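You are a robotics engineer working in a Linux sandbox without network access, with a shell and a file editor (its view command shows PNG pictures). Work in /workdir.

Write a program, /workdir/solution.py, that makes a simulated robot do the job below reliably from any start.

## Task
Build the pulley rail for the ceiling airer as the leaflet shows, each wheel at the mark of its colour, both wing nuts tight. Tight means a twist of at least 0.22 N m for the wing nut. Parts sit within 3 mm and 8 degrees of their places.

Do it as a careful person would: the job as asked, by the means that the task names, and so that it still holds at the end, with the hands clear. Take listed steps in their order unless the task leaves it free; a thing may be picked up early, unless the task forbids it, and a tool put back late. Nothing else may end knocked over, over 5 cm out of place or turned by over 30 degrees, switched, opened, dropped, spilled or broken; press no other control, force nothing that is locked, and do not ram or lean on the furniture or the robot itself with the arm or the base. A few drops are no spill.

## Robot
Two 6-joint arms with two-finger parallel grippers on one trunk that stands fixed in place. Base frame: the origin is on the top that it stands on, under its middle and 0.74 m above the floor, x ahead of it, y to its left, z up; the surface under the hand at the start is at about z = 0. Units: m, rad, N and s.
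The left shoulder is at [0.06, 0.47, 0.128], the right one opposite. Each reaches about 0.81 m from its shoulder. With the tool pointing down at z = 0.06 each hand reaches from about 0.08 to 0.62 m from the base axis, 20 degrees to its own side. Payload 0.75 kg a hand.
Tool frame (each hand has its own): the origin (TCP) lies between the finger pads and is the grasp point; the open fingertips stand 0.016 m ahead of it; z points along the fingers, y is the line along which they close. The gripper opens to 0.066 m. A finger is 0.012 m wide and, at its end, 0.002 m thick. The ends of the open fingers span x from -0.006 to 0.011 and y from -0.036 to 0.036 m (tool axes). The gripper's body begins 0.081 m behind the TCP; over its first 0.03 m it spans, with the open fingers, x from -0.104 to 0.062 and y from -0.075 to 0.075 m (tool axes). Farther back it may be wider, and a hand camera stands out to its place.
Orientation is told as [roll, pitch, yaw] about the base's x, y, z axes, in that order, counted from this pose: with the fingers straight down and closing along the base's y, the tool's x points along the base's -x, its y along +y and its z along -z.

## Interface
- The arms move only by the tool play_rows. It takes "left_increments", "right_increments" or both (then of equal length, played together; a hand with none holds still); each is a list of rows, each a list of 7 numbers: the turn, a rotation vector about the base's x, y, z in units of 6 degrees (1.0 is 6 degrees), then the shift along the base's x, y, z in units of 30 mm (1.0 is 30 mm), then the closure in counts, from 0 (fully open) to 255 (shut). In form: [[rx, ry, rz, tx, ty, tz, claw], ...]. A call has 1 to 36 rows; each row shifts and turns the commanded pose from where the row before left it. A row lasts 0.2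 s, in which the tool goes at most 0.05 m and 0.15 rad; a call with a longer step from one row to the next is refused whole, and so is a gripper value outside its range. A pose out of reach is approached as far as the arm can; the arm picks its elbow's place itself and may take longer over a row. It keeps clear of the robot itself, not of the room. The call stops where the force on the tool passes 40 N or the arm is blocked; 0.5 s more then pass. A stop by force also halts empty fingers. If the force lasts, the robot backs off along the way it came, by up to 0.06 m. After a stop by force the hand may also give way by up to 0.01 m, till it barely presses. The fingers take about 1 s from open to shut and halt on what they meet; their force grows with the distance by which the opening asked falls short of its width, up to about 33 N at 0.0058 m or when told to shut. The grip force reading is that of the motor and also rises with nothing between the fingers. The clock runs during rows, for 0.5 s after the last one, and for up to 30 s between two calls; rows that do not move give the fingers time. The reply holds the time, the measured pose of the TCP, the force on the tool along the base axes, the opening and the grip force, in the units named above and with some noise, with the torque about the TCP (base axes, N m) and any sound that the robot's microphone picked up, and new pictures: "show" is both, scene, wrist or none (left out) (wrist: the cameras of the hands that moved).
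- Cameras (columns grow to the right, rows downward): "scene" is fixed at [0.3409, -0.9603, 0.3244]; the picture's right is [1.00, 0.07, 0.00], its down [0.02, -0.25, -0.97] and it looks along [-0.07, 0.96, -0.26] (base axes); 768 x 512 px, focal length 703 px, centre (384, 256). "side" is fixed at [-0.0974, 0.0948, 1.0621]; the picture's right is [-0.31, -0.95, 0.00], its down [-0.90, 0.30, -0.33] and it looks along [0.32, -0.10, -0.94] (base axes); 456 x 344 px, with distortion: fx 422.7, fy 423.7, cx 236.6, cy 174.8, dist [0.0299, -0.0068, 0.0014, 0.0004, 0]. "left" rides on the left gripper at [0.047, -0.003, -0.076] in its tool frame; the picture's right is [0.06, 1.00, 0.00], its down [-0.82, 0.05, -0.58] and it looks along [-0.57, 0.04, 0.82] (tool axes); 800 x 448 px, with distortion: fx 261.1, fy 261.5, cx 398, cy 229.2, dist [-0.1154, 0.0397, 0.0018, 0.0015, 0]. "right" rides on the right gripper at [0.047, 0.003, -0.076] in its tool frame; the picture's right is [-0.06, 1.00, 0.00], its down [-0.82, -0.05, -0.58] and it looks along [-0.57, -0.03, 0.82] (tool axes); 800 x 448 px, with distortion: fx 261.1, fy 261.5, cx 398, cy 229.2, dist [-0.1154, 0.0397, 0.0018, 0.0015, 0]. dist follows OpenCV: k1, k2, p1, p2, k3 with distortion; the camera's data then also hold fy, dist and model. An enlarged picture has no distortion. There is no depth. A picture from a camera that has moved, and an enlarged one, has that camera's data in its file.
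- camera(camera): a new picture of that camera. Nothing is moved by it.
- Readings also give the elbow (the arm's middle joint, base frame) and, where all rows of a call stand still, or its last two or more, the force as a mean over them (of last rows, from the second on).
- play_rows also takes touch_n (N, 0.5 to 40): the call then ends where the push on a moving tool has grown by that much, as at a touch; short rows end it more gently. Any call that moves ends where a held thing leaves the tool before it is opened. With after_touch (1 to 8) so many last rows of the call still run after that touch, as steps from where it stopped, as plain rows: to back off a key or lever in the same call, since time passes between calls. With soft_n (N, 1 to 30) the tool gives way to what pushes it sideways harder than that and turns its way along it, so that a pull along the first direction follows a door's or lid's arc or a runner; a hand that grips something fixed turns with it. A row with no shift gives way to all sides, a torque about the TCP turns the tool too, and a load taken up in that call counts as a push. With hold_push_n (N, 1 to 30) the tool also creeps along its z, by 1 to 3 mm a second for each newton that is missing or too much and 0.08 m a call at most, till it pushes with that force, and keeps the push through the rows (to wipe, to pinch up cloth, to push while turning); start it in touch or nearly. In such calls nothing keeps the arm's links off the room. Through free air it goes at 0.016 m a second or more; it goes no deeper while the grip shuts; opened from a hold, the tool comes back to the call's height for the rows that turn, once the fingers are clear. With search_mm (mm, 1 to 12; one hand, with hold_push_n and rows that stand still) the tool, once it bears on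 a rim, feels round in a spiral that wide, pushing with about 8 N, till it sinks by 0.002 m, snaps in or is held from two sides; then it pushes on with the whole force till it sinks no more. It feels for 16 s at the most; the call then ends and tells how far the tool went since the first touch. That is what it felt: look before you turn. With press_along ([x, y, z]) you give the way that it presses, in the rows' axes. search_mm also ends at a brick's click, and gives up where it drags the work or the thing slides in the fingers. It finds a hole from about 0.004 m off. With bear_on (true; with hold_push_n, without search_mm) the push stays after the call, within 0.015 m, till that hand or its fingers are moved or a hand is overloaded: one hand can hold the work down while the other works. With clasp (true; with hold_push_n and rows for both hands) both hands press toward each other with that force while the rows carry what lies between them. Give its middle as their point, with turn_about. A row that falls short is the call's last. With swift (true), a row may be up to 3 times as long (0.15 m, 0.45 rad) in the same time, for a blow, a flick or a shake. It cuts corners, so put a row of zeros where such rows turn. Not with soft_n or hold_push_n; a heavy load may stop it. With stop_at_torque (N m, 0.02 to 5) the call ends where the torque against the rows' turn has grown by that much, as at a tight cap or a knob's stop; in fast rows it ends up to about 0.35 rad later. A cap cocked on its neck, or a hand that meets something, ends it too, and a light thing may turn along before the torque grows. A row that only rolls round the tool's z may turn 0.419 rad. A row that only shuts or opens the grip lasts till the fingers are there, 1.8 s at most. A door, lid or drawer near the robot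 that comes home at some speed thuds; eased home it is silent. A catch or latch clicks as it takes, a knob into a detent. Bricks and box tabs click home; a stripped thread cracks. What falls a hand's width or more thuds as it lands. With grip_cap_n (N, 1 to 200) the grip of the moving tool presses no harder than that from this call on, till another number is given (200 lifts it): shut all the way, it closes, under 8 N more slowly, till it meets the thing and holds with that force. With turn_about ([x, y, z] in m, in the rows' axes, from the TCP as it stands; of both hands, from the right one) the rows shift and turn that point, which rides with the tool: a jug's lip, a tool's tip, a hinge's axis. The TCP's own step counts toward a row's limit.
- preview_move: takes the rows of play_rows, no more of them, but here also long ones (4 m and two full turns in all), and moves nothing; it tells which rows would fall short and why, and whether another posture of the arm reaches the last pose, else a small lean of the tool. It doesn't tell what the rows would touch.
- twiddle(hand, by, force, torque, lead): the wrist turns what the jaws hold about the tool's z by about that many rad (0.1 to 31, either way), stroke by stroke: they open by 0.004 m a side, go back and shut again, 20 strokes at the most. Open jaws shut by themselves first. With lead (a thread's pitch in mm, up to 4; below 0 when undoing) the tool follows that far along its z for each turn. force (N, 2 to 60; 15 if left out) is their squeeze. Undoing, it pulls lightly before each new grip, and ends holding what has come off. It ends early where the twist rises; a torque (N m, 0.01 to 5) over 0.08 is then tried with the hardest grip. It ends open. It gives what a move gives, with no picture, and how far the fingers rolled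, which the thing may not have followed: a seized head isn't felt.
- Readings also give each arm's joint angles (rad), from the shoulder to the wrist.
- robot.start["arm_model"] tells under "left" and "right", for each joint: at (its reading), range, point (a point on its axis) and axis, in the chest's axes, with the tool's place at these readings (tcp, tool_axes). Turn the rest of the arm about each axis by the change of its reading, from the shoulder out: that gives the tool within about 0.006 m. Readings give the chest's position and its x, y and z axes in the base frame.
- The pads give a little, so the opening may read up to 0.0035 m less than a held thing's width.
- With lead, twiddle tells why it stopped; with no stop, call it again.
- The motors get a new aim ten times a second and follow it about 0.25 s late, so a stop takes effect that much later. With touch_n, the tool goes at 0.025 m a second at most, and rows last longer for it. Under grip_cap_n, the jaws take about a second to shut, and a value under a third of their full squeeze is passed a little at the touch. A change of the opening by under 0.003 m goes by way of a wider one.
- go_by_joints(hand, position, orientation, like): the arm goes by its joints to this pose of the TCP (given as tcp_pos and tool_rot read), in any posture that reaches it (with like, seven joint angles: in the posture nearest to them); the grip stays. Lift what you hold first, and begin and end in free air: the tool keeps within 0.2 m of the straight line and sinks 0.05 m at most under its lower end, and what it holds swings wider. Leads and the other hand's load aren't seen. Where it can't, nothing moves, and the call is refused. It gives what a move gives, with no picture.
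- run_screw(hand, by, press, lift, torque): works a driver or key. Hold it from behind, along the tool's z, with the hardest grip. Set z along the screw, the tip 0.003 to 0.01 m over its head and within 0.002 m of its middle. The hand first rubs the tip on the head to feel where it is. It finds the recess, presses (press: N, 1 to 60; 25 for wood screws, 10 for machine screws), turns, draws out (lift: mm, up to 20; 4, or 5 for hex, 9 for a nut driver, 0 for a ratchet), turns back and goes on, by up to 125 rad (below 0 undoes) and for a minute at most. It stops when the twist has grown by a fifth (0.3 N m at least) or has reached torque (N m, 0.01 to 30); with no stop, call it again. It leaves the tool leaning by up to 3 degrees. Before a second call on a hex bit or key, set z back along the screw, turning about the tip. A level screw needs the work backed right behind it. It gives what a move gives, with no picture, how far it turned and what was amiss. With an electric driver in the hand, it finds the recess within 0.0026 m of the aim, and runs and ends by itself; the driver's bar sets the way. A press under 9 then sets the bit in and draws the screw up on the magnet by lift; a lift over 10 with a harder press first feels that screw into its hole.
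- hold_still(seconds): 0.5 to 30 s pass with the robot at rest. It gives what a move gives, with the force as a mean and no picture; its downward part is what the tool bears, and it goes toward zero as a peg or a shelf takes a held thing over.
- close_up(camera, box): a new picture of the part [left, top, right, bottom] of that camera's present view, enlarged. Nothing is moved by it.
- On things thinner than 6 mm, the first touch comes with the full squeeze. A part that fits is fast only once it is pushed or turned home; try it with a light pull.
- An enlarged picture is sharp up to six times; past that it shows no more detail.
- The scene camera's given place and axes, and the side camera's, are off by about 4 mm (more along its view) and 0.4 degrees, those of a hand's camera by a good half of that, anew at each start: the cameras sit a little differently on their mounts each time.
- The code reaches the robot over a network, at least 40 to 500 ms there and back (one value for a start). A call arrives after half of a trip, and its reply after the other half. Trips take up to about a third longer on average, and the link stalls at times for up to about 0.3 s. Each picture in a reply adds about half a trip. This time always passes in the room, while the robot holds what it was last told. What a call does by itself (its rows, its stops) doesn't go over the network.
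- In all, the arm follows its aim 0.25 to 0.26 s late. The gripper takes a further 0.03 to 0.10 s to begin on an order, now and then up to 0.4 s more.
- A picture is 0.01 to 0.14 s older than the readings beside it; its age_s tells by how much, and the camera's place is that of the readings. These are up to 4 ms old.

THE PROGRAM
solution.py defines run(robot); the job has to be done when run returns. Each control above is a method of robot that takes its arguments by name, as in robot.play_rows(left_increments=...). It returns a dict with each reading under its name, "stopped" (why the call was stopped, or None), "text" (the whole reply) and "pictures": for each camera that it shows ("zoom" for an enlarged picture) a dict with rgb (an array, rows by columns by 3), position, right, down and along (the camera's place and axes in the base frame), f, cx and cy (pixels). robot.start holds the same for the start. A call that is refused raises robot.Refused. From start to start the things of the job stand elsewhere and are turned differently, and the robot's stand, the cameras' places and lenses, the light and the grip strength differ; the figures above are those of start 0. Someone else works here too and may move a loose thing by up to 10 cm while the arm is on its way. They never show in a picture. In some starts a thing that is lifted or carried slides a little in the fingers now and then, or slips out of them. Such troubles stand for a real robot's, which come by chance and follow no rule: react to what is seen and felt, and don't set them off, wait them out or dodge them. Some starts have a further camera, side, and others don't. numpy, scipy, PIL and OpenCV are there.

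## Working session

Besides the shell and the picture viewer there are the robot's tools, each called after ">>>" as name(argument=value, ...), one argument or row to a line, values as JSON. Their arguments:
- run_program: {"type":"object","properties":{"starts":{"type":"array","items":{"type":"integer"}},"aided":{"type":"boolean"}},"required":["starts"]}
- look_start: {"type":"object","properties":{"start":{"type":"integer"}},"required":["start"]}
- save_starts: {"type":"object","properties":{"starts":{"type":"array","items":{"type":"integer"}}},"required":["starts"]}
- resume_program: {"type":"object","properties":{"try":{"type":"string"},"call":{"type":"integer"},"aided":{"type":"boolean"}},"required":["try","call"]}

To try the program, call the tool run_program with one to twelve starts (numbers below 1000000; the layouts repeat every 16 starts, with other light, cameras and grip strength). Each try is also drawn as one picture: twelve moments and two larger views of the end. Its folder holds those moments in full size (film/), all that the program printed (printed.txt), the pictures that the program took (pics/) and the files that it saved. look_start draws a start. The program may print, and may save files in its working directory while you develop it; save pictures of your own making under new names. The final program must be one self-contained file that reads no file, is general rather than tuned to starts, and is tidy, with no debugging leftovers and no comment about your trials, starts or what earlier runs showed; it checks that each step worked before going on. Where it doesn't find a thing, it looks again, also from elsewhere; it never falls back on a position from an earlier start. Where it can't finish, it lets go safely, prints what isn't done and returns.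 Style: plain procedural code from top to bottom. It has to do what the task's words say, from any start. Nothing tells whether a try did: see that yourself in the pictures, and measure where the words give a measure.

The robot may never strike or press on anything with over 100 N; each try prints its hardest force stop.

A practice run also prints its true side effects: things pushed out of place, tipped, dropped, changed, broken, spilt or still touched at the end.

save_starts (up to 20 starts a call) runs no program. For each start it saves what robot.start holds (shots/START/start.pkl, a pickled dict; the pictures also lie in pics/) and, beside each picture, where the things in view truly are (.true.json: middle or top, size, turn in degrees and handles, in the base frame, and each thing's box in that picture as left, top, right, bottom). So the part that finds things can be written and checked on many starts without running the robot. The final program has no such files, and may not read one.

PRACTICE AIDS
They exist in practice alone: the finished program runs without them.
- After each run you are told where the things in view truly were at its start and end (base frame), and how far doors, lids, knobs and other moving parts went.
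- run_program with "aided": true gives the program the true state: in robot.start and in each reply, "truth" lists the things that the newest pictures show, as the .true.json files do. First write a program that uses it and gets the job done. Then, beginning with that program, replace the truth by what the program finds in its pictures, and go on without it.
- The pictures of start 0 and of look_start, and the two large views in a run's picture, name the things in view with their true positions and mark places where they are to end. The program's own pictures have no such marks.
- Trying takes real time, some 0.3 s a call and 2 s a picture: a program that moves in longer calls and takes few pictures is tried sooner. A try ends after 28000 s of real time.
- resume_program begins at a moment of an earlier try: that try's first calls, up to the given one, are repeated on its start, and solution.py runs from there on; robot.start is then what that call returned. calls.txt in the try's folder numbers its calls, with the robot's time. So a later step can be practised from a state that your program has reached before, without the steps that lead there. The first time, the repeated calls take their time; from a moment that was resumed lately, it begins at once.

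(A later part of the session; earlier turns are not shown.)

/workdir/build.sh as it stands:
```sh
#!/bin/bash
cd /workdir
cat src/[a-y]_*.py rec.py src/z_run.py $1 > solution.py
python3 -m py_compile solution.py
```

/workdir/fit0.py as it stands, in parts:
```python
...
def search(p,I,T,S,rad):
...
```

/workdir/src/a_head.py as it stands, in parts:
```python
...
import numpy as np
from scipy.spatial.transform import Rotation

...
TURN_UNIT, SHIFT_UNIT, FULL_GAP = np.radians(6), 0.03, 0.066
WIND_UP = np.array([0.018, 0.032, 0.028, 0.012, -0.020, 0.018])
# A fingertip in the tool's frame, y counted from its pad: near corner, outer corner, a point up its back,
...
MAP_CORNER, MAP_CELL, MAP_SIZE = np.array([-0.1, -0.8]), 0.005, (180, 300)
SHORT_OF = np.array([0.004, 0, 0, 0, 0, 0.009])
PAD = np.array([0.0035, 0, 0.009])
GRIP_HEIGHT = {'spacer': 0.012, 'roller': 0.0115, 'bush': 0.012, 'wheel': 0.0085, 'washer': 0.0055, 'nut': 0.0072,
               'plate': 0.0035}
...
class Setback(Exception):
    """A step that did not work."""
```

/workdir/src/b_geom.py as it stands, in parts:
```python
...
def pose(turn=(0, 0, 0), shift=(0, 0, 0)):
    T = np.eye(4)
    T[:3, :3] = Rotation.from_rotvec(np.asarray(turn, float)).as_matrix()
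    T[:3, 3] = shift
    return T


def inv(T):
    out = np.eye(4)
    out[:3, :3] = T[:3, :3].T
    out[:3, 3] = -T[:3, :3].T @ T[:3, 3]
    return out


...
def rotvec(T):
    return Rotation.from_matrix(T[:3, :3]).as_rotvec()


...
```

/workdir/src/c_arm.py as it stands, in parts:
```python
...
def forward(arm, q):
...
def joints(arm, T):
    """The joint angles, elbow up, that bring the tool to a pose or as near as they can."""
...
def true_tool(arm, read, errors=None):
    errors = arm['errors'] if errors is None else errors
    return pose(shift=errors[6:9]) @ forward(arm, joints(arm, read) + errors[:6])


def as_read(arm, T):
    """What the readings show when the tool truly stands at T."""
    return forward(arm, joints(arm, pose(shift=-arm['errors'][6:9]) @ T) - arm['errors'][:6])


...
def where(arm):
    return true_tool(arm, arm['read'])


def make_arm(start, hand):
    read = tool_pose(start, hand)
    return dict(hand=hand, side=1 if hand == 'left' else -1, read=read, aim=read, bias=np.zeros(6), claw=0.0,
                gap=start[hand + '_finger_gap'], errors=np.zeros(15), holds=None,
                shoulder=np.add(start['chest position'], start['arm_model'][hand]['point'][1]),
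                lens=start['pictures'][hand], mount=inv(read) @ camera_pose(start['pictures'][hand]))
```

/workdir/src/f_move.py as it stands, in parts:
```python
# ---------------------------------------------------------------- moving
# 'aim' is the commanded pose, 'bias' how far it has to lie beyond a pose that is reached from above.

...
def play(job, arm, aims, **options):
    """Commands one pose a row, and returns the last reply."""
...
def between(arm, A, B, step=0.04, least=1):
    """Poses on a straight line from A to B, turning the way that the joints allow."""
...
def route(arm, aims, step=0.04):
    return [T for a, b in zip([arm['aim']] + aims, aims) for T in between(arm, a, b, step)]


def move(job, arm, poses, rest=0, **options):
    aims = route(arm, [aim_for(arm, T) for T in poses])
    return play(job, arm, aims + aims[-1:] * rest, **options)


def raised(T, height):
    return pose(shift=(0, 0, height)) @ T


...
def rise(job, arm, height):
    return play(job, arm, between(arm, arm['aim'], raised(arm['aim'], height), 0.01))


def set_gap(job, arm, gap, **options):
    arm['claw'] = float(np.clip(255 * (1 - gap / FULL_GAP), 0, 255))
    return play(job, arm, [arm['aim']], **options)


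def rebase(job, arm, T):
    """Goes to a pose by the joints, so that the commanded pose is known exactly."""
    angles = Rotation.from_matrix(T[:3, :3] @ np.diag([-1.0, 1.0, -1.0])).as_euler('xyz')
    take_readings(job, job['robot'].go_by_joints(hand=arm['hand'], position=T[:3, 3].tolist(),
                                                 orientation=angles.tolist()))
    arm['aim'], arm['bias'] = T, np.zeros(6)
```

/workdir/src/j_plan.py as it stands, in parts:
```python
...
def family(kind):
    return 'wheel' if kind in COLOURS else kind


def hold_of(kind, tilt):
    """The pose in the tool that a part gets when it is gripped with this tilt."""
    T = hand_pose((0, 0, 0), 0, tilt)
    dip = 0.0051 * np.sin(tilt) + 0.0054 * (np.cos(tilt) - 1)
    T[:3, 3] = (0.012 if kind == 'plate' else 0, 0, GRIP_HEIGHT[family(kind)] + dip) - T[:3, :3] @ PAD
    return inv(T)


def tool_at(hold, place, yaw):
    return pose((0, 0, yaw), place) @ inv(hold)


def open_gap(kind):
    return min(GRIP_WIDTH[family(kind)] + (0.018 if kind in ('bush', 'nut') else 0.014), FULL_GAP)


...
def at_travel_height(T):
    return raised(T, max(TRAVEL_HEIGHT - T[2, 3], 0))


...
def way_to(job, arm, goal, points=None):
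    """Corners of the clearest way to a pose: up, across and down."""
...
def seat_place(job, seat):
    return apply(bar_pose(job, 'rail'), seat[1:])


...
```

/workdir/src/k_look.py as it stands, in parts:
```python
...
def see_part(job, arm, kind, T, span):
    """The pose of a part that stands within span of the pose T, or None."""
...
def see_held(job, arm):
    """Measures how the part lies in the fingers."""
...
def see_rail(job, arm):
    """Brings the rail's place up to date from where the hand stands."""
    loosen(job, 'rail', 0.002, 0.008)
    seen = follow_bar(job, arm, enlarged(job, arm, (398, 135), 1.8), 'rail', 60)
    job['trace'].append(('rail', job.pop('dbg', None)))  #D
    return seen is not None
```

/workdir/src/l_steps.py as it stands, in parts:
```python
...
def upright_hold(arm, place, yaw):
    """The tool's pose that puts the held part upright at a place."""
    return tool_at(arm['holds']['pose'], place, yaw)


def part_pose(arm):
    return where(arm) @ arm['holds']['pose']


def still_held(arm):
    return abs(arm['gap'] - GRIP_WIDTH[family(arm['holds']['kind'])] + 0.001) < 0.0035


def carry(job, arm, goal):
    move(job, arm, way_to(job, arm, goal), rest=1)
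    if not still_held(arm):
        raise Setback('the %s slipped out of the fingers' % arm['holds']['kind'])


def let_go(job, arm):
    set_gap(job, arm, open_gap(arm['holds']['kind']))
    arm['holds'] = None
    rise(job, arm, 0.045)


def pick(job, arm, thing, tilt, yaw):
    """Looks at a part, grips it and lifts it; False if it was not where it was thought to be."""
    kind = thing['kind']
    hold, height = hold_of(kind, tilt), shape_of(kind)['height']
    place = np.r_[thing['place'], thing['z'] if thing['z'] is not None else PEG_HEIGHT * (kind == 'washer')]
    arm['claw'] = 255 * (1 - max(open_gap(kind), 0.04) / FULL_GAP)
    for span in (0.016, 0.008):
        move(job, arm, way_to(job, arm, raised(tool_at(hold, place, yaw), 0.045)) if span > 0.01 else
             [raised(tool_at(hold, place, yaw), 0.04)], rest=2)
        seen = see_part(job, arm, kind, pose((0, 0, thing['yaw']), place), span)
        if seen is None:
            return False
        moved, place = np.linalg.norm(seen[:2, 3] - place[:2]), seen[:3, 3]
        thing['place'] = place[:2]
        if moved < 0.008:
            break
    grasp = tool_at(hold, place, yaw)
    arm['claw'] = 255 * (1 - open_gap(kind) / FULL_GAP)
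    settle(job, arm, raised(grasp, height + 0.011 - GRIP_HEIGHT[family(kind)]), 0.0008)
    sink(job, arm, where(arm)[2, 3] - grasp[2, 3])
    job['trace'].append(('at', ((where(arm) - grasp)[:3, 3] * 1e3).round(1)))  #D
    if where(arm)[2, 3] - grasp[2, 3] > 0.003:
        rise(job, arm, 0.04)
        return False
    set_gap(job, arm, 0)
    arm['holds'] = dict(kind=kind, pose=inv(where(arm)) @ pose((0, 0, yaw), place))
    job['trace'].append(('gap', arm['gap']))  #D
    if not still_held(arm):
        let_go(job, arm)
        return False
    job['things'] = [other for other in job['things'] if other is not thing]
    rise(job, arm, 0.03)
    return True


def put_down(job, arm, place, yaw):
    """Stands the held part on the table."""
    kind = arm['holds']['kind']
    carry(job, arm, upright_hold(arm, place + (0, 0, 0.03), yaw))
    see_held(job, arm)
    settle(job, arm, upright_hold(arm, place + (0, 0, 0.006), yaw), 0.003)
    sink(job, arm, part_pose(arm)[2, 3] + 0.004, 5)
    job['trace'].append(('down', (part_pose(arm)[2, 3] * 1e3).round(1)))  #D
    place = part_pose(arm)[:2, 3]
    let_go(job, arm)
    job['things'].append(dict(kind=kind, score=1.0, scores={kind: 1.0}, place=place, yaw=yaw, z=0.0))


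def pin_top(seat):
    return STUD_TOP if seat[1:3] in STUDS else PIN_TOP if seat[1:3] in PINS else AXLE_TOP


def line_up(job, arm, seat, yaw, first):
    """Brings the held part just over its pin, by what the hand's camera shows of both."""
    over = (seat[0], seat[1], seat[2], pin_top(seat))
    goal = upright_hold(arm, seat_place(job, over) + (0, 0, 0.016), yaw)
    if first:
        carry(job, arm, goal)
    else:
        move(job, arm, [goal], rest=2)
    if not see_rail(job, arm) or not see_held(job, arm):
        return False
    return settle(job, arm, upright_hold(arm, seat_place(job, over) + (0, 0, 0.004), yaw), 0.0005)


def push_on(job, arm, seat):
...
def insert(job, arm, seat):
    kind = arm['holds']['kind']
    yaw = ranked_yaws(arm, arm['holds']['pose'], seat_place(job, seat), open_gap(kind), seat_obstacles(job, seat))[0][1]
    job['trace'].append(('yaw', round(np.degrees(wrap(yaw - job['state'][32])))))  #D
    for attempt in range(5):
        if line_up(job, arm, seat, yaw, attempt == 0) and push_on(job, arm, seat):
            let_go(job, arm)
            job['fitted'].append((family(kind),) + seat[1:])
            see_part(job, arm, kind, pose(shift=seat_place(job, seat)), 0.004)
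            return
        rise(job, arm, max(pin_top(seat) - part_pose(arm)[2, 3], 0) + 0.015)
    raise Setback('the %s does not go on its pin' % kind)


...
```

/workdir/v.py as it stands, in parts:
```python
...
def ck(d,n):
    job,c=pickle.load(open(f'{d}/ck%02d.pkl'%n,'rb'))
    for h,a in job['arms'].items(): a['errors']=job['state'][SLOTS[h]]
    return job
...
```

```bash
cd /workdir && cat > ed.py <<'E'
def sub(f,a,b):
    s=open('/workdir/src/'+f).read(); assert s.count(a)==1,(f,a,s.count(a)); open('/workdir/src/'+f,'w').write(s.replace(a,b))
def setdef(f,name,text):
    """replaces a top-level function"""
    import re
    s=open('/workdir/src/'+f).read(); a=s.index('def %s('%name); m=re.search(r'\n\n\n(?=\S)',s[a:]); b=a+m.start() if m else len(s.rstrip())
    open('/workdir/src/'+f,'w').write(s[:a]+text.strip('\n')+s[b:] if text.strip() else s[:a]+s[b:].lstrip('\n'))
E
python3 - <<'E'
from ed import *
sub('a_head.py',"WIND_UP = np.array([0.018, 0.032, 0.028, 0.012, -0.020, 0.018])","""# For each joint: how far friction lets it trail, and how far before its goal it is stopped for the last approach.
FRICTION = np.array([0.006, 0.012, 0.007, 0.003, 0.005, 0.005])""")
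sub('a_head.py',"SHORT_OF = np.array([0.004, 0, 0, 0, 0, 0.009])\n","")
sub('a_head.py',"FRICTION = np.array([0.006, 0.012, 0.007, 0.003, 0.005, 0.005])","FRICTION = np.array([0.006, 0.012, 0.007, 0.003, 0.005, 0.005])\nSHORT_OF = np.array([0.006, 0, 0, 0, 0, 0.012])")
sub('a_head.py',"from scipy.spatial.transform","from scipy.optimize import nnls\nfrom scipy.spatial.transform")
sub('c_arm.py',"bias=np.zeros(6)","sag=np.zeros(6)")
sub('f_move.py',"# 'aim' is the commanded pose, 'bias' how far it has to lie beyond a pose that is reached from above.","# 'aim' is the commanded pose, 'sag' how far the joints' commands lie from their readings, friction aside.")
setdef('f_move.py','aim_for','''
def aim_for(arm, T, offset=0.0):
    return forward(arm, joints(arm, as_read(arm, T)) + arm['sag'] + offset)
''')
setdef('f_move.py','settle','''
def arrive(job, arm, poses):
    """Follows poses so that at the last one every joint comes from the side that it keeps while the tool goes down."""
    sides = np.where(joints(arm, raised(poses[-1], -0.02)) > joints(arm, poses[-1]), 1, -1)
    sides[:2] = -sides[3], 1
    wound, end = (aim_for(arm, poses[-1], sides * (k * FRICTION - SHORT_OF)) for k in (-2.5, 1))
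    aims = route(arm, [aim_for(arm, T) for T in poses[:-1]] + [wound])
    if play(job, arm, aims + [wound] * 2 + between(arm, wound, end, least=5) + [end])['stopped']:
        raise Setback('the %s arm was stopped on its way' % arm['hand'])
    arm['sides'], arm['sag'] = sides, joints(arm, end) - joints(arm, arm['read']) - sides * FRICTION


def off_goal(T, goal, hold, lever):
    """How far a tool at T leaves a part from its goal; height and lean count little, yaw as at the end of a lever."""
    return np.r_[(goal - T @ hold)[:3, 3] * (1, 1, 0.2), rotvec(goal @ inv(T @ hold)) * (0.03, 0.03, lever)]


def lower(job, arm, hold, goal, lever=0.01, step=0.004, **options):
    """Brings a part's place in the tool down to a goal, no joint turning back; tells whether it met something."""
    start, change = joints(arm, arm['read']), np.zeros(6)
    for _ in range(3):
        misses = np.stack([off_goal(true_tool(arm, forward(arm, start + arm['sides'] * (change + d))), goal, hold, lever)
                           for d in np.vstack([np.zeros(6), np.eye(6) * 1e-5])], 1)
        J = (misses[:, :1] - misses[:, 1:]) * 1e5
        change = nnls(J, misses[:, 0] + J @ change)[0]
    end = forward(arm, joints(arm, arm['aim']) + arm['sides'] * change)
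    aims = between(arm, arm['aim'], end, step, 3)
    return bool(play(job, arm, aims + [end], **options)['stopped'])


def settle(job, arm, hold, goal, tolerance, lever=0.01):
    """Comes down in short steps until a part's place in the tool is right over a goal, and near it."""
    for attempt in range(4):
        if attempt:
            arrive(job, arm, [raised(goal, 0.014) @ inv(hold)])
        for height in (0.007, 0.0035, 0.002, 0.001):
            if lower(job, arm, hold, raised(goal, height), lever, touch_n=8):
                job['trace'].append('touched')  #D
                rise(job, arm, 0.02)
                break
            miss = off_goal(where(arm), goal, hold, lever)
            size, lean = np.linalg.norm(miss[[0, 1, 5]]), np.linalg.norm(miss[3:5]) / 0.03
            job['trace'].append('%.1f/%.0f/%.1f' % (size * 1e3, -miss[2] * 5e3, np.degrees(lean)))  #D
            if lean > 0.025 or miss[2] > 0.0002:
                break
            if height < 0.005 and size < tolerance * (1 + 0.3 * attempt):
                return True
        job['trace'].append('|')  #D
    return False
''')
setdef('f_move.py','sink','')
sub('f_move.py',"arm['aim'], arm['bias'] = T, np.zeros(6)","arm['aim'] = T")

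setdef('l_steps.py','carry','''
def carry(job, arm, goal):
    arrive(job, arm, way_to(job, arm, goal))
    if not still_held(arm):
        raise Setback('the %s slipped out of the fingers' % arm['holds']['kind'])
''')
setdef('l_steps.py','let_go','''
def let_go(job, arm):
    set_gap(job, arm, open_gap(arm['holds']['kind']))
    arm['holds'] = None
    move(job, arm, [raised(where(arm), 0.02), raised(at_travel_height(where(arm)), 0.01)])
    rebase(job, arm, aim_for(arm, where(arm)))
''')
s=open('src/l_steps.py').read()
a=s.index("    for span in (0.016, 0.008):"); b=s.index("    set_gap(job, arm, 0)\n")
s=s[:a]+'''    for span in (0.016, 0.008):
        over = raised(tool_at(hold, place, yaw), 0.05)
        arrive(job, arm, way_to(job, arm, over) if span > 0.01 else [over])
        seen = see_part(job, arm, kind, pose((0, 0, thing['yaw']), place), span)
        if seen is None:
            return False
        moved, place = np.linalg.norm(seen[:2, 3] - place[:2]), seen[:3, 3]
        thing['place'] = place[:2]
        if moved < 0.004:
            break
    goal = pose((0, 0, yaw), place)
    arm['claw'] = 255 * (1 - open_gap(kind) / FULL_GAP)
    settle(job, arm, hold, raised(goal, height + 0.007 - GRIP_HEIGHT[family(kind)]), 0.001)
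    for _ in range(2):
        touched = lower(job, arm, hold, goal, touch_n=7)
        above = (where(arm) @ hold - goal)[2, 3]
        job['trace'].append(('at', ((where(arm) @ hold - goal)[:3, 3] * 1e3).round(1)))  #D
        if touched or above < 0.0012:
            break
    if above > 0.003:
        rise(job, arm, 0.05)
        return False
'''+s[b:]
s=s.replace("    rise(job, arm, 0.03)\n    return True","    rise(job, arm, 0.04)\n    return True")
open('src/l_steps.py','w').write(s)
setdef('l_steps.py','put_down','''
def put_down(job, arm, place, yaw):
    """Stands the held part on the table."""
    kind = arm['holds']['kind']
    carry(job, arm, upright_hold(arm, place + (0, 0, 0.04), yaw))
    see_held(job, arm)
    hold, goal = arm['holds']['pose'], pose((0, 0, yaw), place)
    settle(job, arm, hold, raised(goal, 0.002), 0.003)
    lower(job, arm, hold, raised(goal, -0.008), step=0.0015, touch_n=4)
    job['trace'].append(('down', (part_pose(arm)[2, 3] * 1e3).round(1)))  #D
    place = part_pose(arm)[:2, 3]
    let_go(job, arm)
    job['things'].append(dict(kind=kind, score=1.0, scores={kind: 1.0}, place=place, yaw=yaw, z=0.0))
''')
setdef('l_steps.py','line_up','''
def line_up(job, arm, seat, yaw, first):
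    """Brings the held part just over its pin, by what the hand's camera shows of both."""
    over = (seat[0], seat[1], seat[2], pin_top(seat))
    goal = upright_hold(arm, seat_place(job, over) + (0, 0, 0.024), yaw)
    if first:
        carry(job, arm, goal)
    else:
        arrive(job, arm, [goal])
    if not see_rail(job, arm) or not see_held(job, arm):
        return False
    return settle(job, arm, arm['holds']['pose'], pose((0, 0, yaw), seat_place(job, over) + (0, 0, 0.001)), 0.0006)
''')
setdef('l_steps.py','push_on','''
def push_on(job, arm, seat, yaw):
    """Slides the held part down its pin; tells whether it got to its seat."""
    goal, top = pose((0, 0, yaw), seat_place(job, seat)), pin_top(seat) - seat[3]
    height, stalls = top + 0.004, 0
    while stalls < 2:
        before, entering = height, height > top - 0.003
        touched = lower(job, arm, arm['holds']['pose'], raised(goal, top - 0.006 if entering else -0.005),
                        step=0.0015 if entering else 0.003, touch_n=5 + 4 * stalls)
        height = (part_pose(arm) - goal)[2, 3]
        job['trace'].append(('Z' if touched else 'z', ((part_pose(arm) - goal)[:3, 3] * 1e3).round(1)))  #D
        if height < 0.0015:
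            return True
        stalls += height > before - 0.002 or touched
    return False
''')
sub('l_steps.py',"and push_on(job, arm, seat):","and push_on(job, arm, seat, yaw):")
sub('l_steps.py',"+ 0.015)\n    raise","+ 0.025)\n    raise")
E
./build.sh; python3 - <<'E'
from v import *
job=ck('runs/011_start4',0); arm=job['arms']['left']; arm['sag']=np.zeros(6); job['trace']=[]
class R:
    def play_rows(s,**k):
        T=arm['aim'].copy()
        for row in k['left_increments']:
            p=T[:3,3]+np.array(row[3:6])*.03; T=pose(np.array(row[:3])*TURN_UNIT)@T; T[:3,3]=p
        r={'stopped':None}
        for h in('left','right'):
            r[h+'_tcp_pos']=T[:3,3]; r[h+'_tool_rot']=Rotation.from_matrix(T[:3,:3]@R0).as_euler('xyz'); r[h+'_finger_gap']=0.03
        return r
job['robot']=R()
for tilt,yaw in ((0,0),(0.33,1),(0.33,-2)):
    hold=hold_of('spacer',tilt); g=pose((0,0,yaw),(0.3,0.1,0.04))
    arrive(job,arm,[raised(g,0.024)@inv(hold)]); print(arm['sides'],settle(job,arm,hold,g,0.0006),job['trace']); job['trace'].clear()
E
```

```text
[-1  1  1  1 -1 -1] True ['0.0/7/0.2', '0.0/3/0.2']
[-1  1  1  1 -1 -1] True ['0.0/7/0.0', '0.0/4/0.0']
[ 1  1  1 -1 -1  1] True ['0.1/7/0.6', '0.1/4/0.6']
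```

>>> run_program(
  starts=[1,4],
)

```text
start 1: the program ran to its end; ended at 301 s after 176 calls; force stops 0; side effects: none; picture: runs/014_start1/film.png
truly, at the start (base frame, m): steel pulley rail middle [0.302, -0.05, 0.02], turned -90.0 degrees; white guide roller middle [0.363, -0.133, 0.009], turned 99.0 degrees; white guide roller middle [0.298, -0.393, 0.009], turned -27.0 degrees; white guide roller middle [0.182, -0.419, 0.009], turned 0.0 degrees; brass bush middle [0.41, 0.271, 0.009], turned 137.0 degrees; red pulley wheel middle [0.395, 0.188, 0.007], turned -135.0 degrees; brass bush middle [0.235, -0.004, 0.009], turned 63.0 degrees; yellow pulley wheel middle [0.211, 0.19, 0.007], turned 32.0 degrees; brass bush middle [0.21, 0.057, 0.009], turned 31.0 degrees; green pulley wheel middle [0.324, 0.276, 0.007], turned -74.0 degrees; brass bush middle [0.365, -0.063, 0.009], turned -137.0 degrees; blue pulley wheel middle [0.122, 0.17, 0.007], turned 13.0 degrees; teal cover plate middle [0.43, -0.05, 0.014], turned -90.0 degrees; black spacer middle [0.217, -0.082, 0.009], turned -87.0 degrees; orange fibre washer middle [0.43, -0.268, 0.016], turned -90.0 degrees; black spacer middle [0.238, -0.278, 0.009], turned 168.0 degrees
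truly, at the end (base frame, m): steel pulley rail middle [0.302, -0.05, 0.02], turned -90.0 degrees; white guide roller middle [0.322, 0.014, 0.014], turned 128.0 degrees; white guide roller middle [0.322, -0.05, 0.014], turned 32.0 degrees; white guide roller middle [0.182, -0.419, 0.009], turned 0.0 degrees; brass bush middle [0.41, 0.271, 0.009], turned 137.0 degrees; red pulley wheel middle [0.395, 0.188, 0.007], turned -135.0 degrees; brass bush middle [0.235, -0.004, 0.009], turned 63.0 degrees; yellow pulley wheel middle [0.211, 0.19, 0.007], turned 32.0 degrees; brass bush middle [0.21, 0.057, 0.009], turned 31.0 degrees; green pulley wheel middle [0.324, 0.276, 0.007], turned -74.0 degrees; brass bush middle [0.365, -0.063, 0.009], turned -137.0 degrees; blue pulley wheel middle [0.122, 0.17, 0.007], turned 13.0 degrees; teal cover plate middle [0.43, -0.05, 0.014], turned -90.0 degrees; black spacer middle [0.3, 0.095, 0.014], turned -73.0 degrees; orange fibre washer middle [0.43, -0.268, 0.016], turned -90.0 degrees; black spacer middle [0.299, -0.195, 0.014], turned 168.0 degrees
5])) (rail,((0.87),0)) (held,(0.78),([-0.2, 0.1,-0. , 0. ,-0. ,-0.1])) 1.8/9/0.4 0.7/3/0.1 1.1/-0/0.4 1.4/-1/0.5 | 0.1/7/0.2 1.0/5/0.2 1.1/1/0.3 1.3/0/0.3 | 1.0/6/0.4 0.5/3/0.1 (z,([ 0.2, 0.5,11.3])) (Z,([ 0.4, 0.7,-2.6])) (see,(0.79),([ 0.2, 1.1,-5. ]),([0.3,0.4]))
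[164] step 4
    right hand would fall short: row 12,13 (row 12: the arm would meet the robots body; short by 0.014 m and 0.0 rad; no clear posture reaches the last pose from here; it does with the tool turned by [-0.209,0.14,0.017] rad about the base axes) right hand would fall short: row 12,13 (row 12: the arm would meet the robots body; short by 0.005 m and 0.0 rad; no clear posture reaches the last pose from here; it does with the tool turned by [-0.244,0.087,0.017] rad about the base axes) right hand would fall short: row 13,14,15 (row 13: the arm would meet the robots body; short by 0.012 m and 0.052 rad; no clear posture reaches the last pose from here) right hand would fall short: row 11,12,13 (row 11: the arm would meet the robots body; short by 0.007 m and 0.017 rad; no clear posture reaches the last pose from here) right hand would fall short: row 11,12,13 (row 11: the arm would meet the robots body; short by 0.01 m and 0.0 rad; no clear posture reaches the last pose from here) right hand would fall short: row 12,13 (row 12: the arm would meet the robots body; short by 0.02 m and 0.0 rad; no clear posture reaches the last pose from here) right hand would fall short: row 11,12,13 (row 11: the arm would meet the robots body; short by 0.013 m and 0.052 rad; no clear posture reaches the last pose from here) right hand would fall short: row 11,12,13 (row 11: the arm would meet the robots body; short by 0.006 m and 0.017 rad; no clear posture reaches the last pose from here) right hand would fall short: row 25,26,27,28 (row 25: the arm would meet the robots body; short by 0.006 m and 0.052 rad; no clear posture reaches the last pose from here) right hand would fall short: row 11,12,13 (row 11: the arm would meet the robots body; short by 0.007 m and 0.035 rad; no clear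 posture reaches the last pose from here) right hand would fall short: row 25,26,27,28 (row 25: the arm would meet the robots body; short by 0.003 m and 0.017 rad; no clear posture reaches the last pose from here) right hand would fall short: row 22,23,24,25 (row 22: the arm would meet the robots body; short by 0.008 m and 0.052 rad; no clear posture reaches the last pose from here)
[176] Not done: the roller is out of reach

start 4: the program ran to its end; ended at 691 s after 376 calls; force stops 0; side effects: none; picture: runs/014_start4/film.png
truly, at the start (base frame, m): steel pulley rail middle [0.309, -0.031, 0.02], turned -93.0 degrees; white guide roller middle [0.157, -0.335, 0.009], turned 56.0 degrees; white guide roller middle [0.061, -0.274, 0.009], turned 166.0 degrees; white guide roller middle [0.219, -0.249, 0.009], turned -132.0 degrees; brass bush middle [0.202, -0.093, 0.009], turned -98.0 degrees; red pulley wheel middle [0.223, 0.189, 0.007], turned -71.0 degrees; brass bush middle [0.206, 0.014, 0.009], turned -152.0 degrees; yellow pulley wheel middle [0.205, 0.076, 0.007], turned 169.0 degrees; brass bush middle [0.415, 0.16, 0.009], turned -143.0 degrees; green pulley wheel middle [0.316, 0.241, 0.007], turned -81.0 degrees; brass bush middle [0.196, 0.269, 0.009], turned 178.0 degrees; blue pulley wheel middle [0.098, 0.13, 0.007], turned 71.0 degrees; teal cover plate middle [0.43, -0.05, 0.014], turned -90.0 degrees; black spacer middle [0.146, -0.056, 0.009], turned 167.0 degrees; orange fibre washer middle [0.43, -0.268, 0.016], turned -90.0 degrees; black spacer middle [0.357, -0.44, 0.009], turned -56.0 degrees
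truly, at the end (base frame, m): steel pulley rail middle [0.309, -0.03, 0.02], turned -92.0 degrees; white guide roller middle [0.326, -0.095, 0.014], turned 56.0 degrees; white guide roller middle [0.329, -0.031, 0.014], turned 151.0 degrees; white guide roller middle [0.331, 0.033, 0.014], turned -134.0 degrees; brass bush middle [0.302, -0.126, 0.014], turned -111.0 degrees; red pulley wheel middle [0.311, 0.066, 0.014], turned -71.0 degrees; brass bush middle [0.305, -0.062, 0.014], turned -151.0 degrees; yellow pulley wheel middle [0.308, 0.002, 0.014], turned 169.0 degrees; brass bush middle [0.308, 0.002, 0.014], turned -173.0 degrees; green pulley wheel middle [0.306, -0.062, 0.014], turned -111.0 degrees; brass bush middle [0.311, 0.066, 0.014], turned 178.0 degrees; blue pulley wheel middle [0.302, -0.125, 0.014], turned 42.0 degrees; teal cover plate middle [0.43, -0.05, 0.014], turned -90.0 degrees; black spacer middle [0.313, 0.115, 0.014], turned -161.0 degrees; orange fibre washer middle [0.43, -0.268, 0.016], turned -90.0 degrees; black spacer middle [0.3, -0.175, 0.014], turned -11.0 degrees
0.1 0.9/2/0.3 0.6/2/0.4 (z,([ 1.5,-0.6,21.7])) (Z,([ 0.9, 0.2,-0. ])) (see,(0.86),([-0.4, 0.9,-0.6]),([0.2,0.1]))
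[232] step 7
    
[234] bush [0.206 0.015] right 0 75 0.0 
    (see,(0.84),([-0.3, 0.6,-2.8]),([-0.1, 0.2])) 1.1/7/0.2 1.3/1/0.1 1.5/1/0.5 0.9/1/0.5 (at,([0.7,1.5,2.1])) (at,([0.5,1.3,0.3])) (gap,0.0125) (yaw,167) (rail,((0.79),1)) (held,(0.87),([ 0.2,-0.1,-0. ,-0.3,-0.3, 1.4])) 0.6/6/0.3 0.1/4/0.2 (z,([ 0.8, 0.4,17.9])) (Z,([ 0.8, 0.2,-0.5])) (see,(0.83),([ 0. , 0.5,-1.4]),([-0.3, 0. ]))
[255] step 8
    
[256] bush [ 0.203 -0.091] right 0 75 0.0 
    (see,(0.83),([-0.4,-0.1,-3. ]),([ 0.1,-0. ])) 0.8/8/0.2 1.6/2/0.4 0.8/2/0.2 (at,([ 1.1, 1.3,-0.1])) (gap,0.0129) (yaw,152) (rail,((0.78),2)) (held,(0.91),([ 0.2,-0.3,-0. ,-0.3,-0.3, 1.5])) 0.1/7/0.4 0.3/4/0.4 (Z,([ 0.4,-0. ,20.1])) (z,([0.8,0.2,3. ])) (Z,([ 0.8, 0.2,-0.8])) (see,(0.84),([-0.3, 0.5,-1.4]),([-0.2,-0. ]))
[276] step 9
    
[278] red [0.222 0.19 ] left 0 300 0.0 
    (see,(0.89),([-0. ,-0. ,-0.5]),([0.1,0. ])) 0.2/7/0.2 0.5/3/0.2 (at,([0.2,0.6,0.1])) (gap,0.0422) (yaw,32) (rail,((0.83),1)) (held,(0.88),([-0.3, 0.5, 0. , 0.5, 0.2, 0.1])) 0.3/8/0.8 0.1/3/0.8 (z,([ 0.1, 0.2,16.4])) (Z,([ 1.2,-0.6,-0.3])) (see,(0.89),([ 0.2, 0.4,-0.6]),([ 0.1,-0.1]))
[296] step 10
    
[297] yellow [0.205 0.077] left 0 285 0.0 
    (see,(0.92),([-0.5,-0.4,-0.1]),([0. ,0.1])) 1.3/7/0.2 1.1/2/0.3 1.1/1/0.4 1.5/1/0.3 | 0.4/5/0.2 0.2/5/0.1 (at,([ 0.1,-0.1, 0.7])) (gap,0.0428) (yaw,17) (rail,((0.7),0)) (held,(0.83),([-0.6, 0.1,-0. , 0.9, 1.2, 0. ])) 0.6/5/0.8 0.9/4/0.8 0.1/-0/0.8 (z,([-0.2,-0.3,18.9])) (Z,([ 0.8,-0.4,-0.1])) (see,(0.87),([-0.5, 0.3,-0.2]),([0.2,0. ]))
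[321] step 11
    
[322] green [0.315 0.243] left 0.17 315 0.36 
    (see,(0.93),([ 0.4,-0. ,-0.8]),([ 0.4,-0.1])) 0.1/8/0.2 0.4/3/0.3 (at,([1.3,0.1,0.4])) (gap,0.0424) (yaw,17) (rail,((0.76),1)) (held,(0.85),([-0.4, 0.3,-0. , 0.7, 1.3, 0.2])) 1.1/1/0.8 1.5/0/1.0 0.6/0/0.6 0.6/0/0.6 | 0.8/8/0.2 0.6/5/0.2 (z,([ 0.9,-0.2,17.1])) (Z,([ 2. ,-0.8,-0. ])) (see,(0.89),([ 0.6,-0.2,-0. ]),([ 0.2,-0. ]))
[345] step 12
    
[347] blue [0.098 0.132] right 0.17 90 0.48 
    (see,(0.92),([-0.1,-0.2,-2.3]),([-0.2, 0.2])) 2.0/9/0.2 1.3/-0/0.6 1.8/-3/0.7 | 0.7/6/0.4 0.6/4/0.6 (at,([-0.2, 0.4,-0.1])) (gap,0.0428) (yaw,152) (rail,((0.72),1)) (held,(0.84),([ 0. , 0.2,-0. , 0.1,-0.2, 0.3])) 0.9/6/0.2 1.1/4/0.3 0.8/2/0.2 0.7/0/0.4 | 0.7/7/0.1 1.2/2/0.3 0.6/1/0.1 (z,([ 1. , 0.2,19.2])) (Z,([ 0.5, 0. ,-0.5])) (see,(0.88),([-0.4, 0.6,-0.7]),([-0.2, 0.1]))
[376] step 13
```

```bash
cd /workdir; tail -n +7 runs/014_start4/printed.txt | head -32 | cut -c1-700; tail -n +7 runs/014_start1/printed.txt | head -18 | cut -c1-600
```

```text
    
[38] step 0
    
[39] spacer [ 0.147 -0.055] left 0 285 0.0 
    (see,(0.9),([-0.7, 0.9, 1.5]),([ 0.1,-0. ])) 1.8/5/1.0 1.1/3/0.7 0.6/3/1.0 (at,([ 1.5,-1.5, 2.5])) (at,([ 0.8,-0.6, 0.2])) (gap,0.0188) (yaw,32) (rail,((0.91),0)) (held,(0.91),([ 0.2, 0.1, 0. , 1.2, 0.8,-0.3])) 0.4/8/0.4 1.1/2/0.3 0.7/-0/0.7 0.9/-0/0.7 | 1.3/8/0.2 1.3/4/0.2 2.2/-1/0.7 0.6/-1/0.6 | 0.5/8/0.1 0.6/3/0.2 (z,([ 0.5,-0.6,30.2])) (Z,([ 0.8,-0.6, 0.4])) (see,(0.9),([-0.6, 0.1, 0.1]),([0.1,0. ]))
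[69] step 1
    
[71] spacer [ 0.358 -0.438] right 0 0 0.0 
    (see,(0.82),([ 0.7,-0.3,-0. ]),([-0.2, 0.1])) 0.9/7/0.1 0.5/4/0.1 (at,([ 0.1, 0. ,-0.6])) (gap,0.0189) (yaw,137) (rail,((0.9),0)) (held,(0.85),([ 0.1,-0.3,-0. ,-0.2, 0.5, 0. ])) 0.1/8/0.4 1.3/4/0.1 0.6/1/0.6 (Z,([-0.7,-1. ,33.8])) (z,([-0.6,-0.8,33.4])) (rail,((0.92),0)) (held,(0.85),([-0., 0., 0., 0.,-0.,-0.])) 1.1/7/0.1 1.8/2/0.0 1.1/2/0.2 0.6/1/0.4 | 2.2/7/0.5 0.4/3/0.3 (Z,([ 1.1, 1.8,35.1])) (Z,([ 0.6, 2.4,35.2])) (rail,((0.91),0)) (held,(0.85),([-0., 0., 0.,-0.,-0., 0.])) 1.1/7/0.1 1.0/3/0.2 1.2/2/0.2 1.7/-1/0.8 | 0.4/8/0.0 0.5/4/0.0 (z,([ 0. , 0.3,29.9])) (Z,([-0.5,-0.2,-0.4])) (see,(0.83),([-0.6,-0.2,-0.7]),([-0.3, 0.1]))
[116] step 2
    
[117] roller [ 0.22  -0.247] right 0.17 60 0.34 
    (see,(0.87),([ 1.3, 1. ,-4.2]),([0.3,0.6])) 2.1/8/0.1 0.4/4/0.4 (at,([ 0.5, 0.1,-0.3])) (gap,0.0124) (yaw,152) (rail,((0.87),1)) (held,(0.76),([-0.1, 0.8,-0. ,-1.1,-1. , 1.5])) 1.8/3/0.8 1.4/4/0.3 0.7/3/0.5 0.4/1/0.6 (z,([ 0.7, 1. ,14. ])) (z,([ 0.5, 0.3,10.1])) (z,([ 0.7,-0.1,-1.7])) (see,(0.76),([ 0.6, 0.9,-4.1]),([0. ,0.5]))
[138] step 3
    
[139] roller [ 0.061 -0.272] right 0 90 0.0 
    (see,(0.91),([ 0.9, 0.8,-5.9]),([-0.1, 0.3])) 0.7/7/0.6 0.6/3/0.6 (at,([ 0.2,-0.6, 0.1])) (gap,0.0122) (yaw,167) (rail,((0.87),1)) (held,(0.75),([ 0.1, 0.8, 0. ,-0.5,-0.4, 2.2])) 0.8/7/0.3 0.5/4/0.1 (z,([ 0.9, 0.5,10.6])) (Z,([ 0.8, 0.6,-1.8])) (see,(0.7),([-0. , 0.8,-5.1]),([-0.1, 0.5]))
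[157] step 4
    
[158] roller [ 0.158 -0.334] right 0 60 0.01 
    (see,(0.85),([ 0.8, 1.4,-5.5]),([0.1,0.3])) 0.4/7/0.1 1.4/4/0.5 0.6/1/0.3 (at,([1.4,0.5,1. ])) (gap,0.0123) (yaw,152) (rail,((0.91),1)) (held,(0.81),([ 0. , 0.4,-0. ,-0.3,-1.3, 2.7])) 0.3/8/0.4 1.2/2/0.2 1.1/1/0.4 0.5/0/0.4 (z,([ 0.5, 1. ,14.4])) (z,([ 0.7, 0.4,10.6])) (Z,([ 0.9, 0.7,-1.8])) (see,(0.71),([ 0.3, 0.8,-3.8]),([-0. , 0.2]))
[180] step 5
    
[182] bush [0.194 0.271] left 0 300 0.0 
    (see,(0.88),([ 0.3,-0.8,-1.2]),([0.1,0.1])) 2.2/9/0.2 0.7/3/0.2 (at,([-0.4,-0.4,-1. ])) (gap,0.0131) (yaw,32) (rail,((0.84),0)) (held,(0.93),([-0.2, 0. ,-0. , 0.8,-0.2, 0.6])) 0.7/7/0.2 0.7/4/0.3 0.9/-1/0.3 1.0/-1/0.3 | 1.5/7/0.4 0.4/2/0.5 (z,([ 1.2,-0.6,21.2])) (Z,([ 1.3,-0.8,-0.4])) (see,(0.87),([-0.2, 0.1,-0.6]),([0.2,0.2]))
[205] step 6
    
[206] bush [0.412 0.162] left 0 315 0.0 
    (see,(0.91),([ 2.3,-0.8,-1.8]),([ 0.1,-0.1])) 2.3/7/0.2 1.0/2/0.3 (at,([ 0.5,-0.2, 1.9])) (at,([-0.1, 0.4, 0. ])) (gap,0.0128) (yaw,17) (rail,((0.75),0)) (held,(0.87),([-0.3, 0. ,-0. , 0.8, 0.5, 1.1])) 1.3/7/0.2 0.7/3/0.3 0.9/2/0.3 1.0/0/1.0 | 1.1/7/0.2 0.9/3/0.1 0.9/2/0.3 0.6/2/0.4 (z,([ 1.5,-0.6,21.7])) (Z,([ 0.9, 0.2,-0. ])) (see,(0.86),([-0.4, 0.9,-0.6]),([0.2,0.1]))
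[232] step 7
    
[234] bush [0.206 0.015] right 0 75 0.0 
    
[38] step 0
    
[39] spacer [ 0.219 -0.083] left 0.17 285 0.34 
    (see,(0.85),([-0.7, 1.2, 0.6]),([ 0.2,-0.1])) 2.4/9/0.2 2.0/4/0.2 1.2/1/0.6 0.5/-0/0.4 (at,([0.3,0.5,2.9])) (at,([-0.9,-0.1,-1.8])) (gap,0.0185) (yaw,30) (rail,((0.89),1)) (held,(0.91),([-0.2, 0.2,-0. , 1.8,-0.6,-0.1])) 1.2/7/0.5 1.8/3/0.1 1.7/-0/0.6 1.2/-1/0.9 | 0.6/6/0.3 0.8/4/0.3 0.1/2/0.4 (z,([ 0.5,-0.6,31.9])) (Z,([ 1. ,-1.1, 0.1])) (see,(0.82),([ 0.3,-0.1,-0.4]),([0.1,0.1]))
[66] step 1
    
[68] spacer [ 0.24 -0.28] right 0 45 0.0 
    (see,(0.86),([ 0.3, 0.6,-0.3]),([ 0.3,-0.1])) 1.4/7/0.3 0.8/3/0.4 (at,([-0.6,-0.1,-0.7])) (gap,0.0188) (yaw,135) (rail,((0.89),0)) (held,(0.85),([ 0.3, 0.2,-0. ,-0.4, 0.5,-0.8])) 0.7/7/0.2 0.3/1/0.2 (z,([ 0.6, 0.6,31.1])) (Z,([-0.7, 0.3,-0.5])) (see,(0.82),([-0.5, 0.4,-1.1]),([ 0.2,-0.2]))
[86] step 2
    
[87] roller [ 0.367 -0.134] right 0 45 0.02 
    (see,(0.86),([-0.1, 1.9,-4.9]),([ 0.3,-0.2])) 2.1/7/0.2 0.7/3/0.1 (at,([-1.1, 0.5, 0.9])) (gap,0.0124) (yaw,165) (rail,((0.88),0)) (held,(0.81),([-0.2, 0.8, 0. ,-0.6, 0.3, 2. ])) 1.5/5/0.4 1.0/3/0.6 1.4/1/0.6 1.2/-0/0.7 | 1.0/7/0.3 touched | 0.5/7/0.2 1.2/5/0.3 0.6/1/0.4 (z,([ 0.1, 0.5,11.7])) (z,([-0. , 0.8,-1.9])) (see,(0.76),([ 0.4, 1.3,-4.5]),([0.4,0.4]))
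[115] step 3
    
[116] roller [ 0.301 -0.396] right 0 15 0.05 
    (see,(0.89),([ 0.4, 2.1,-4.9]),([ 0.7,-0.2])) 0.7/8/0.1 0.4/3/0.0 (at,([-0. , 1.5, 0.9])) (gap,0.0123) (yaw,165) (rail,((0.89),0)) (held,(0.8),([ 0.3, 0.9, 0. ,-0. , 1.4, 1.4])) 0.6/5/0.3 0.6/4/0.2 0.9/2/0.2 1.2/0/0.7 | 1.6/8/0.2 1.2/3/0.1 1.2/1/0.2 0.8/1/0.7 | 1.5/7/0.2 2.1/2/0.6 0.3/1/0.4 (z,([ 1.2, 3.4,14.9])) (Z,([ 1.3, 3.2,15. ])) (z,([ 0.1, 1.6,13.5])) (rail,((0.87),0)) (held,(0.78),([-0.2, 0.1,-0. , 0. ,-0. ,-0.1])) 1.8/9/0.4 0.7/3/0.1 1.1/-0/0.4 1.4/-1/0.5 | 0.1/7/0.2 1.0/5/0.2 1.1/1/0.3 1.3/0/0.3 | 1.0/6/0.4 0.5/3/0.1 (z,([ 0.2, 0.5,11.3])) (Z,([ 0.4, 0.7,-2.6])) (see,(0.79),([ 0.
[164] step 4
```

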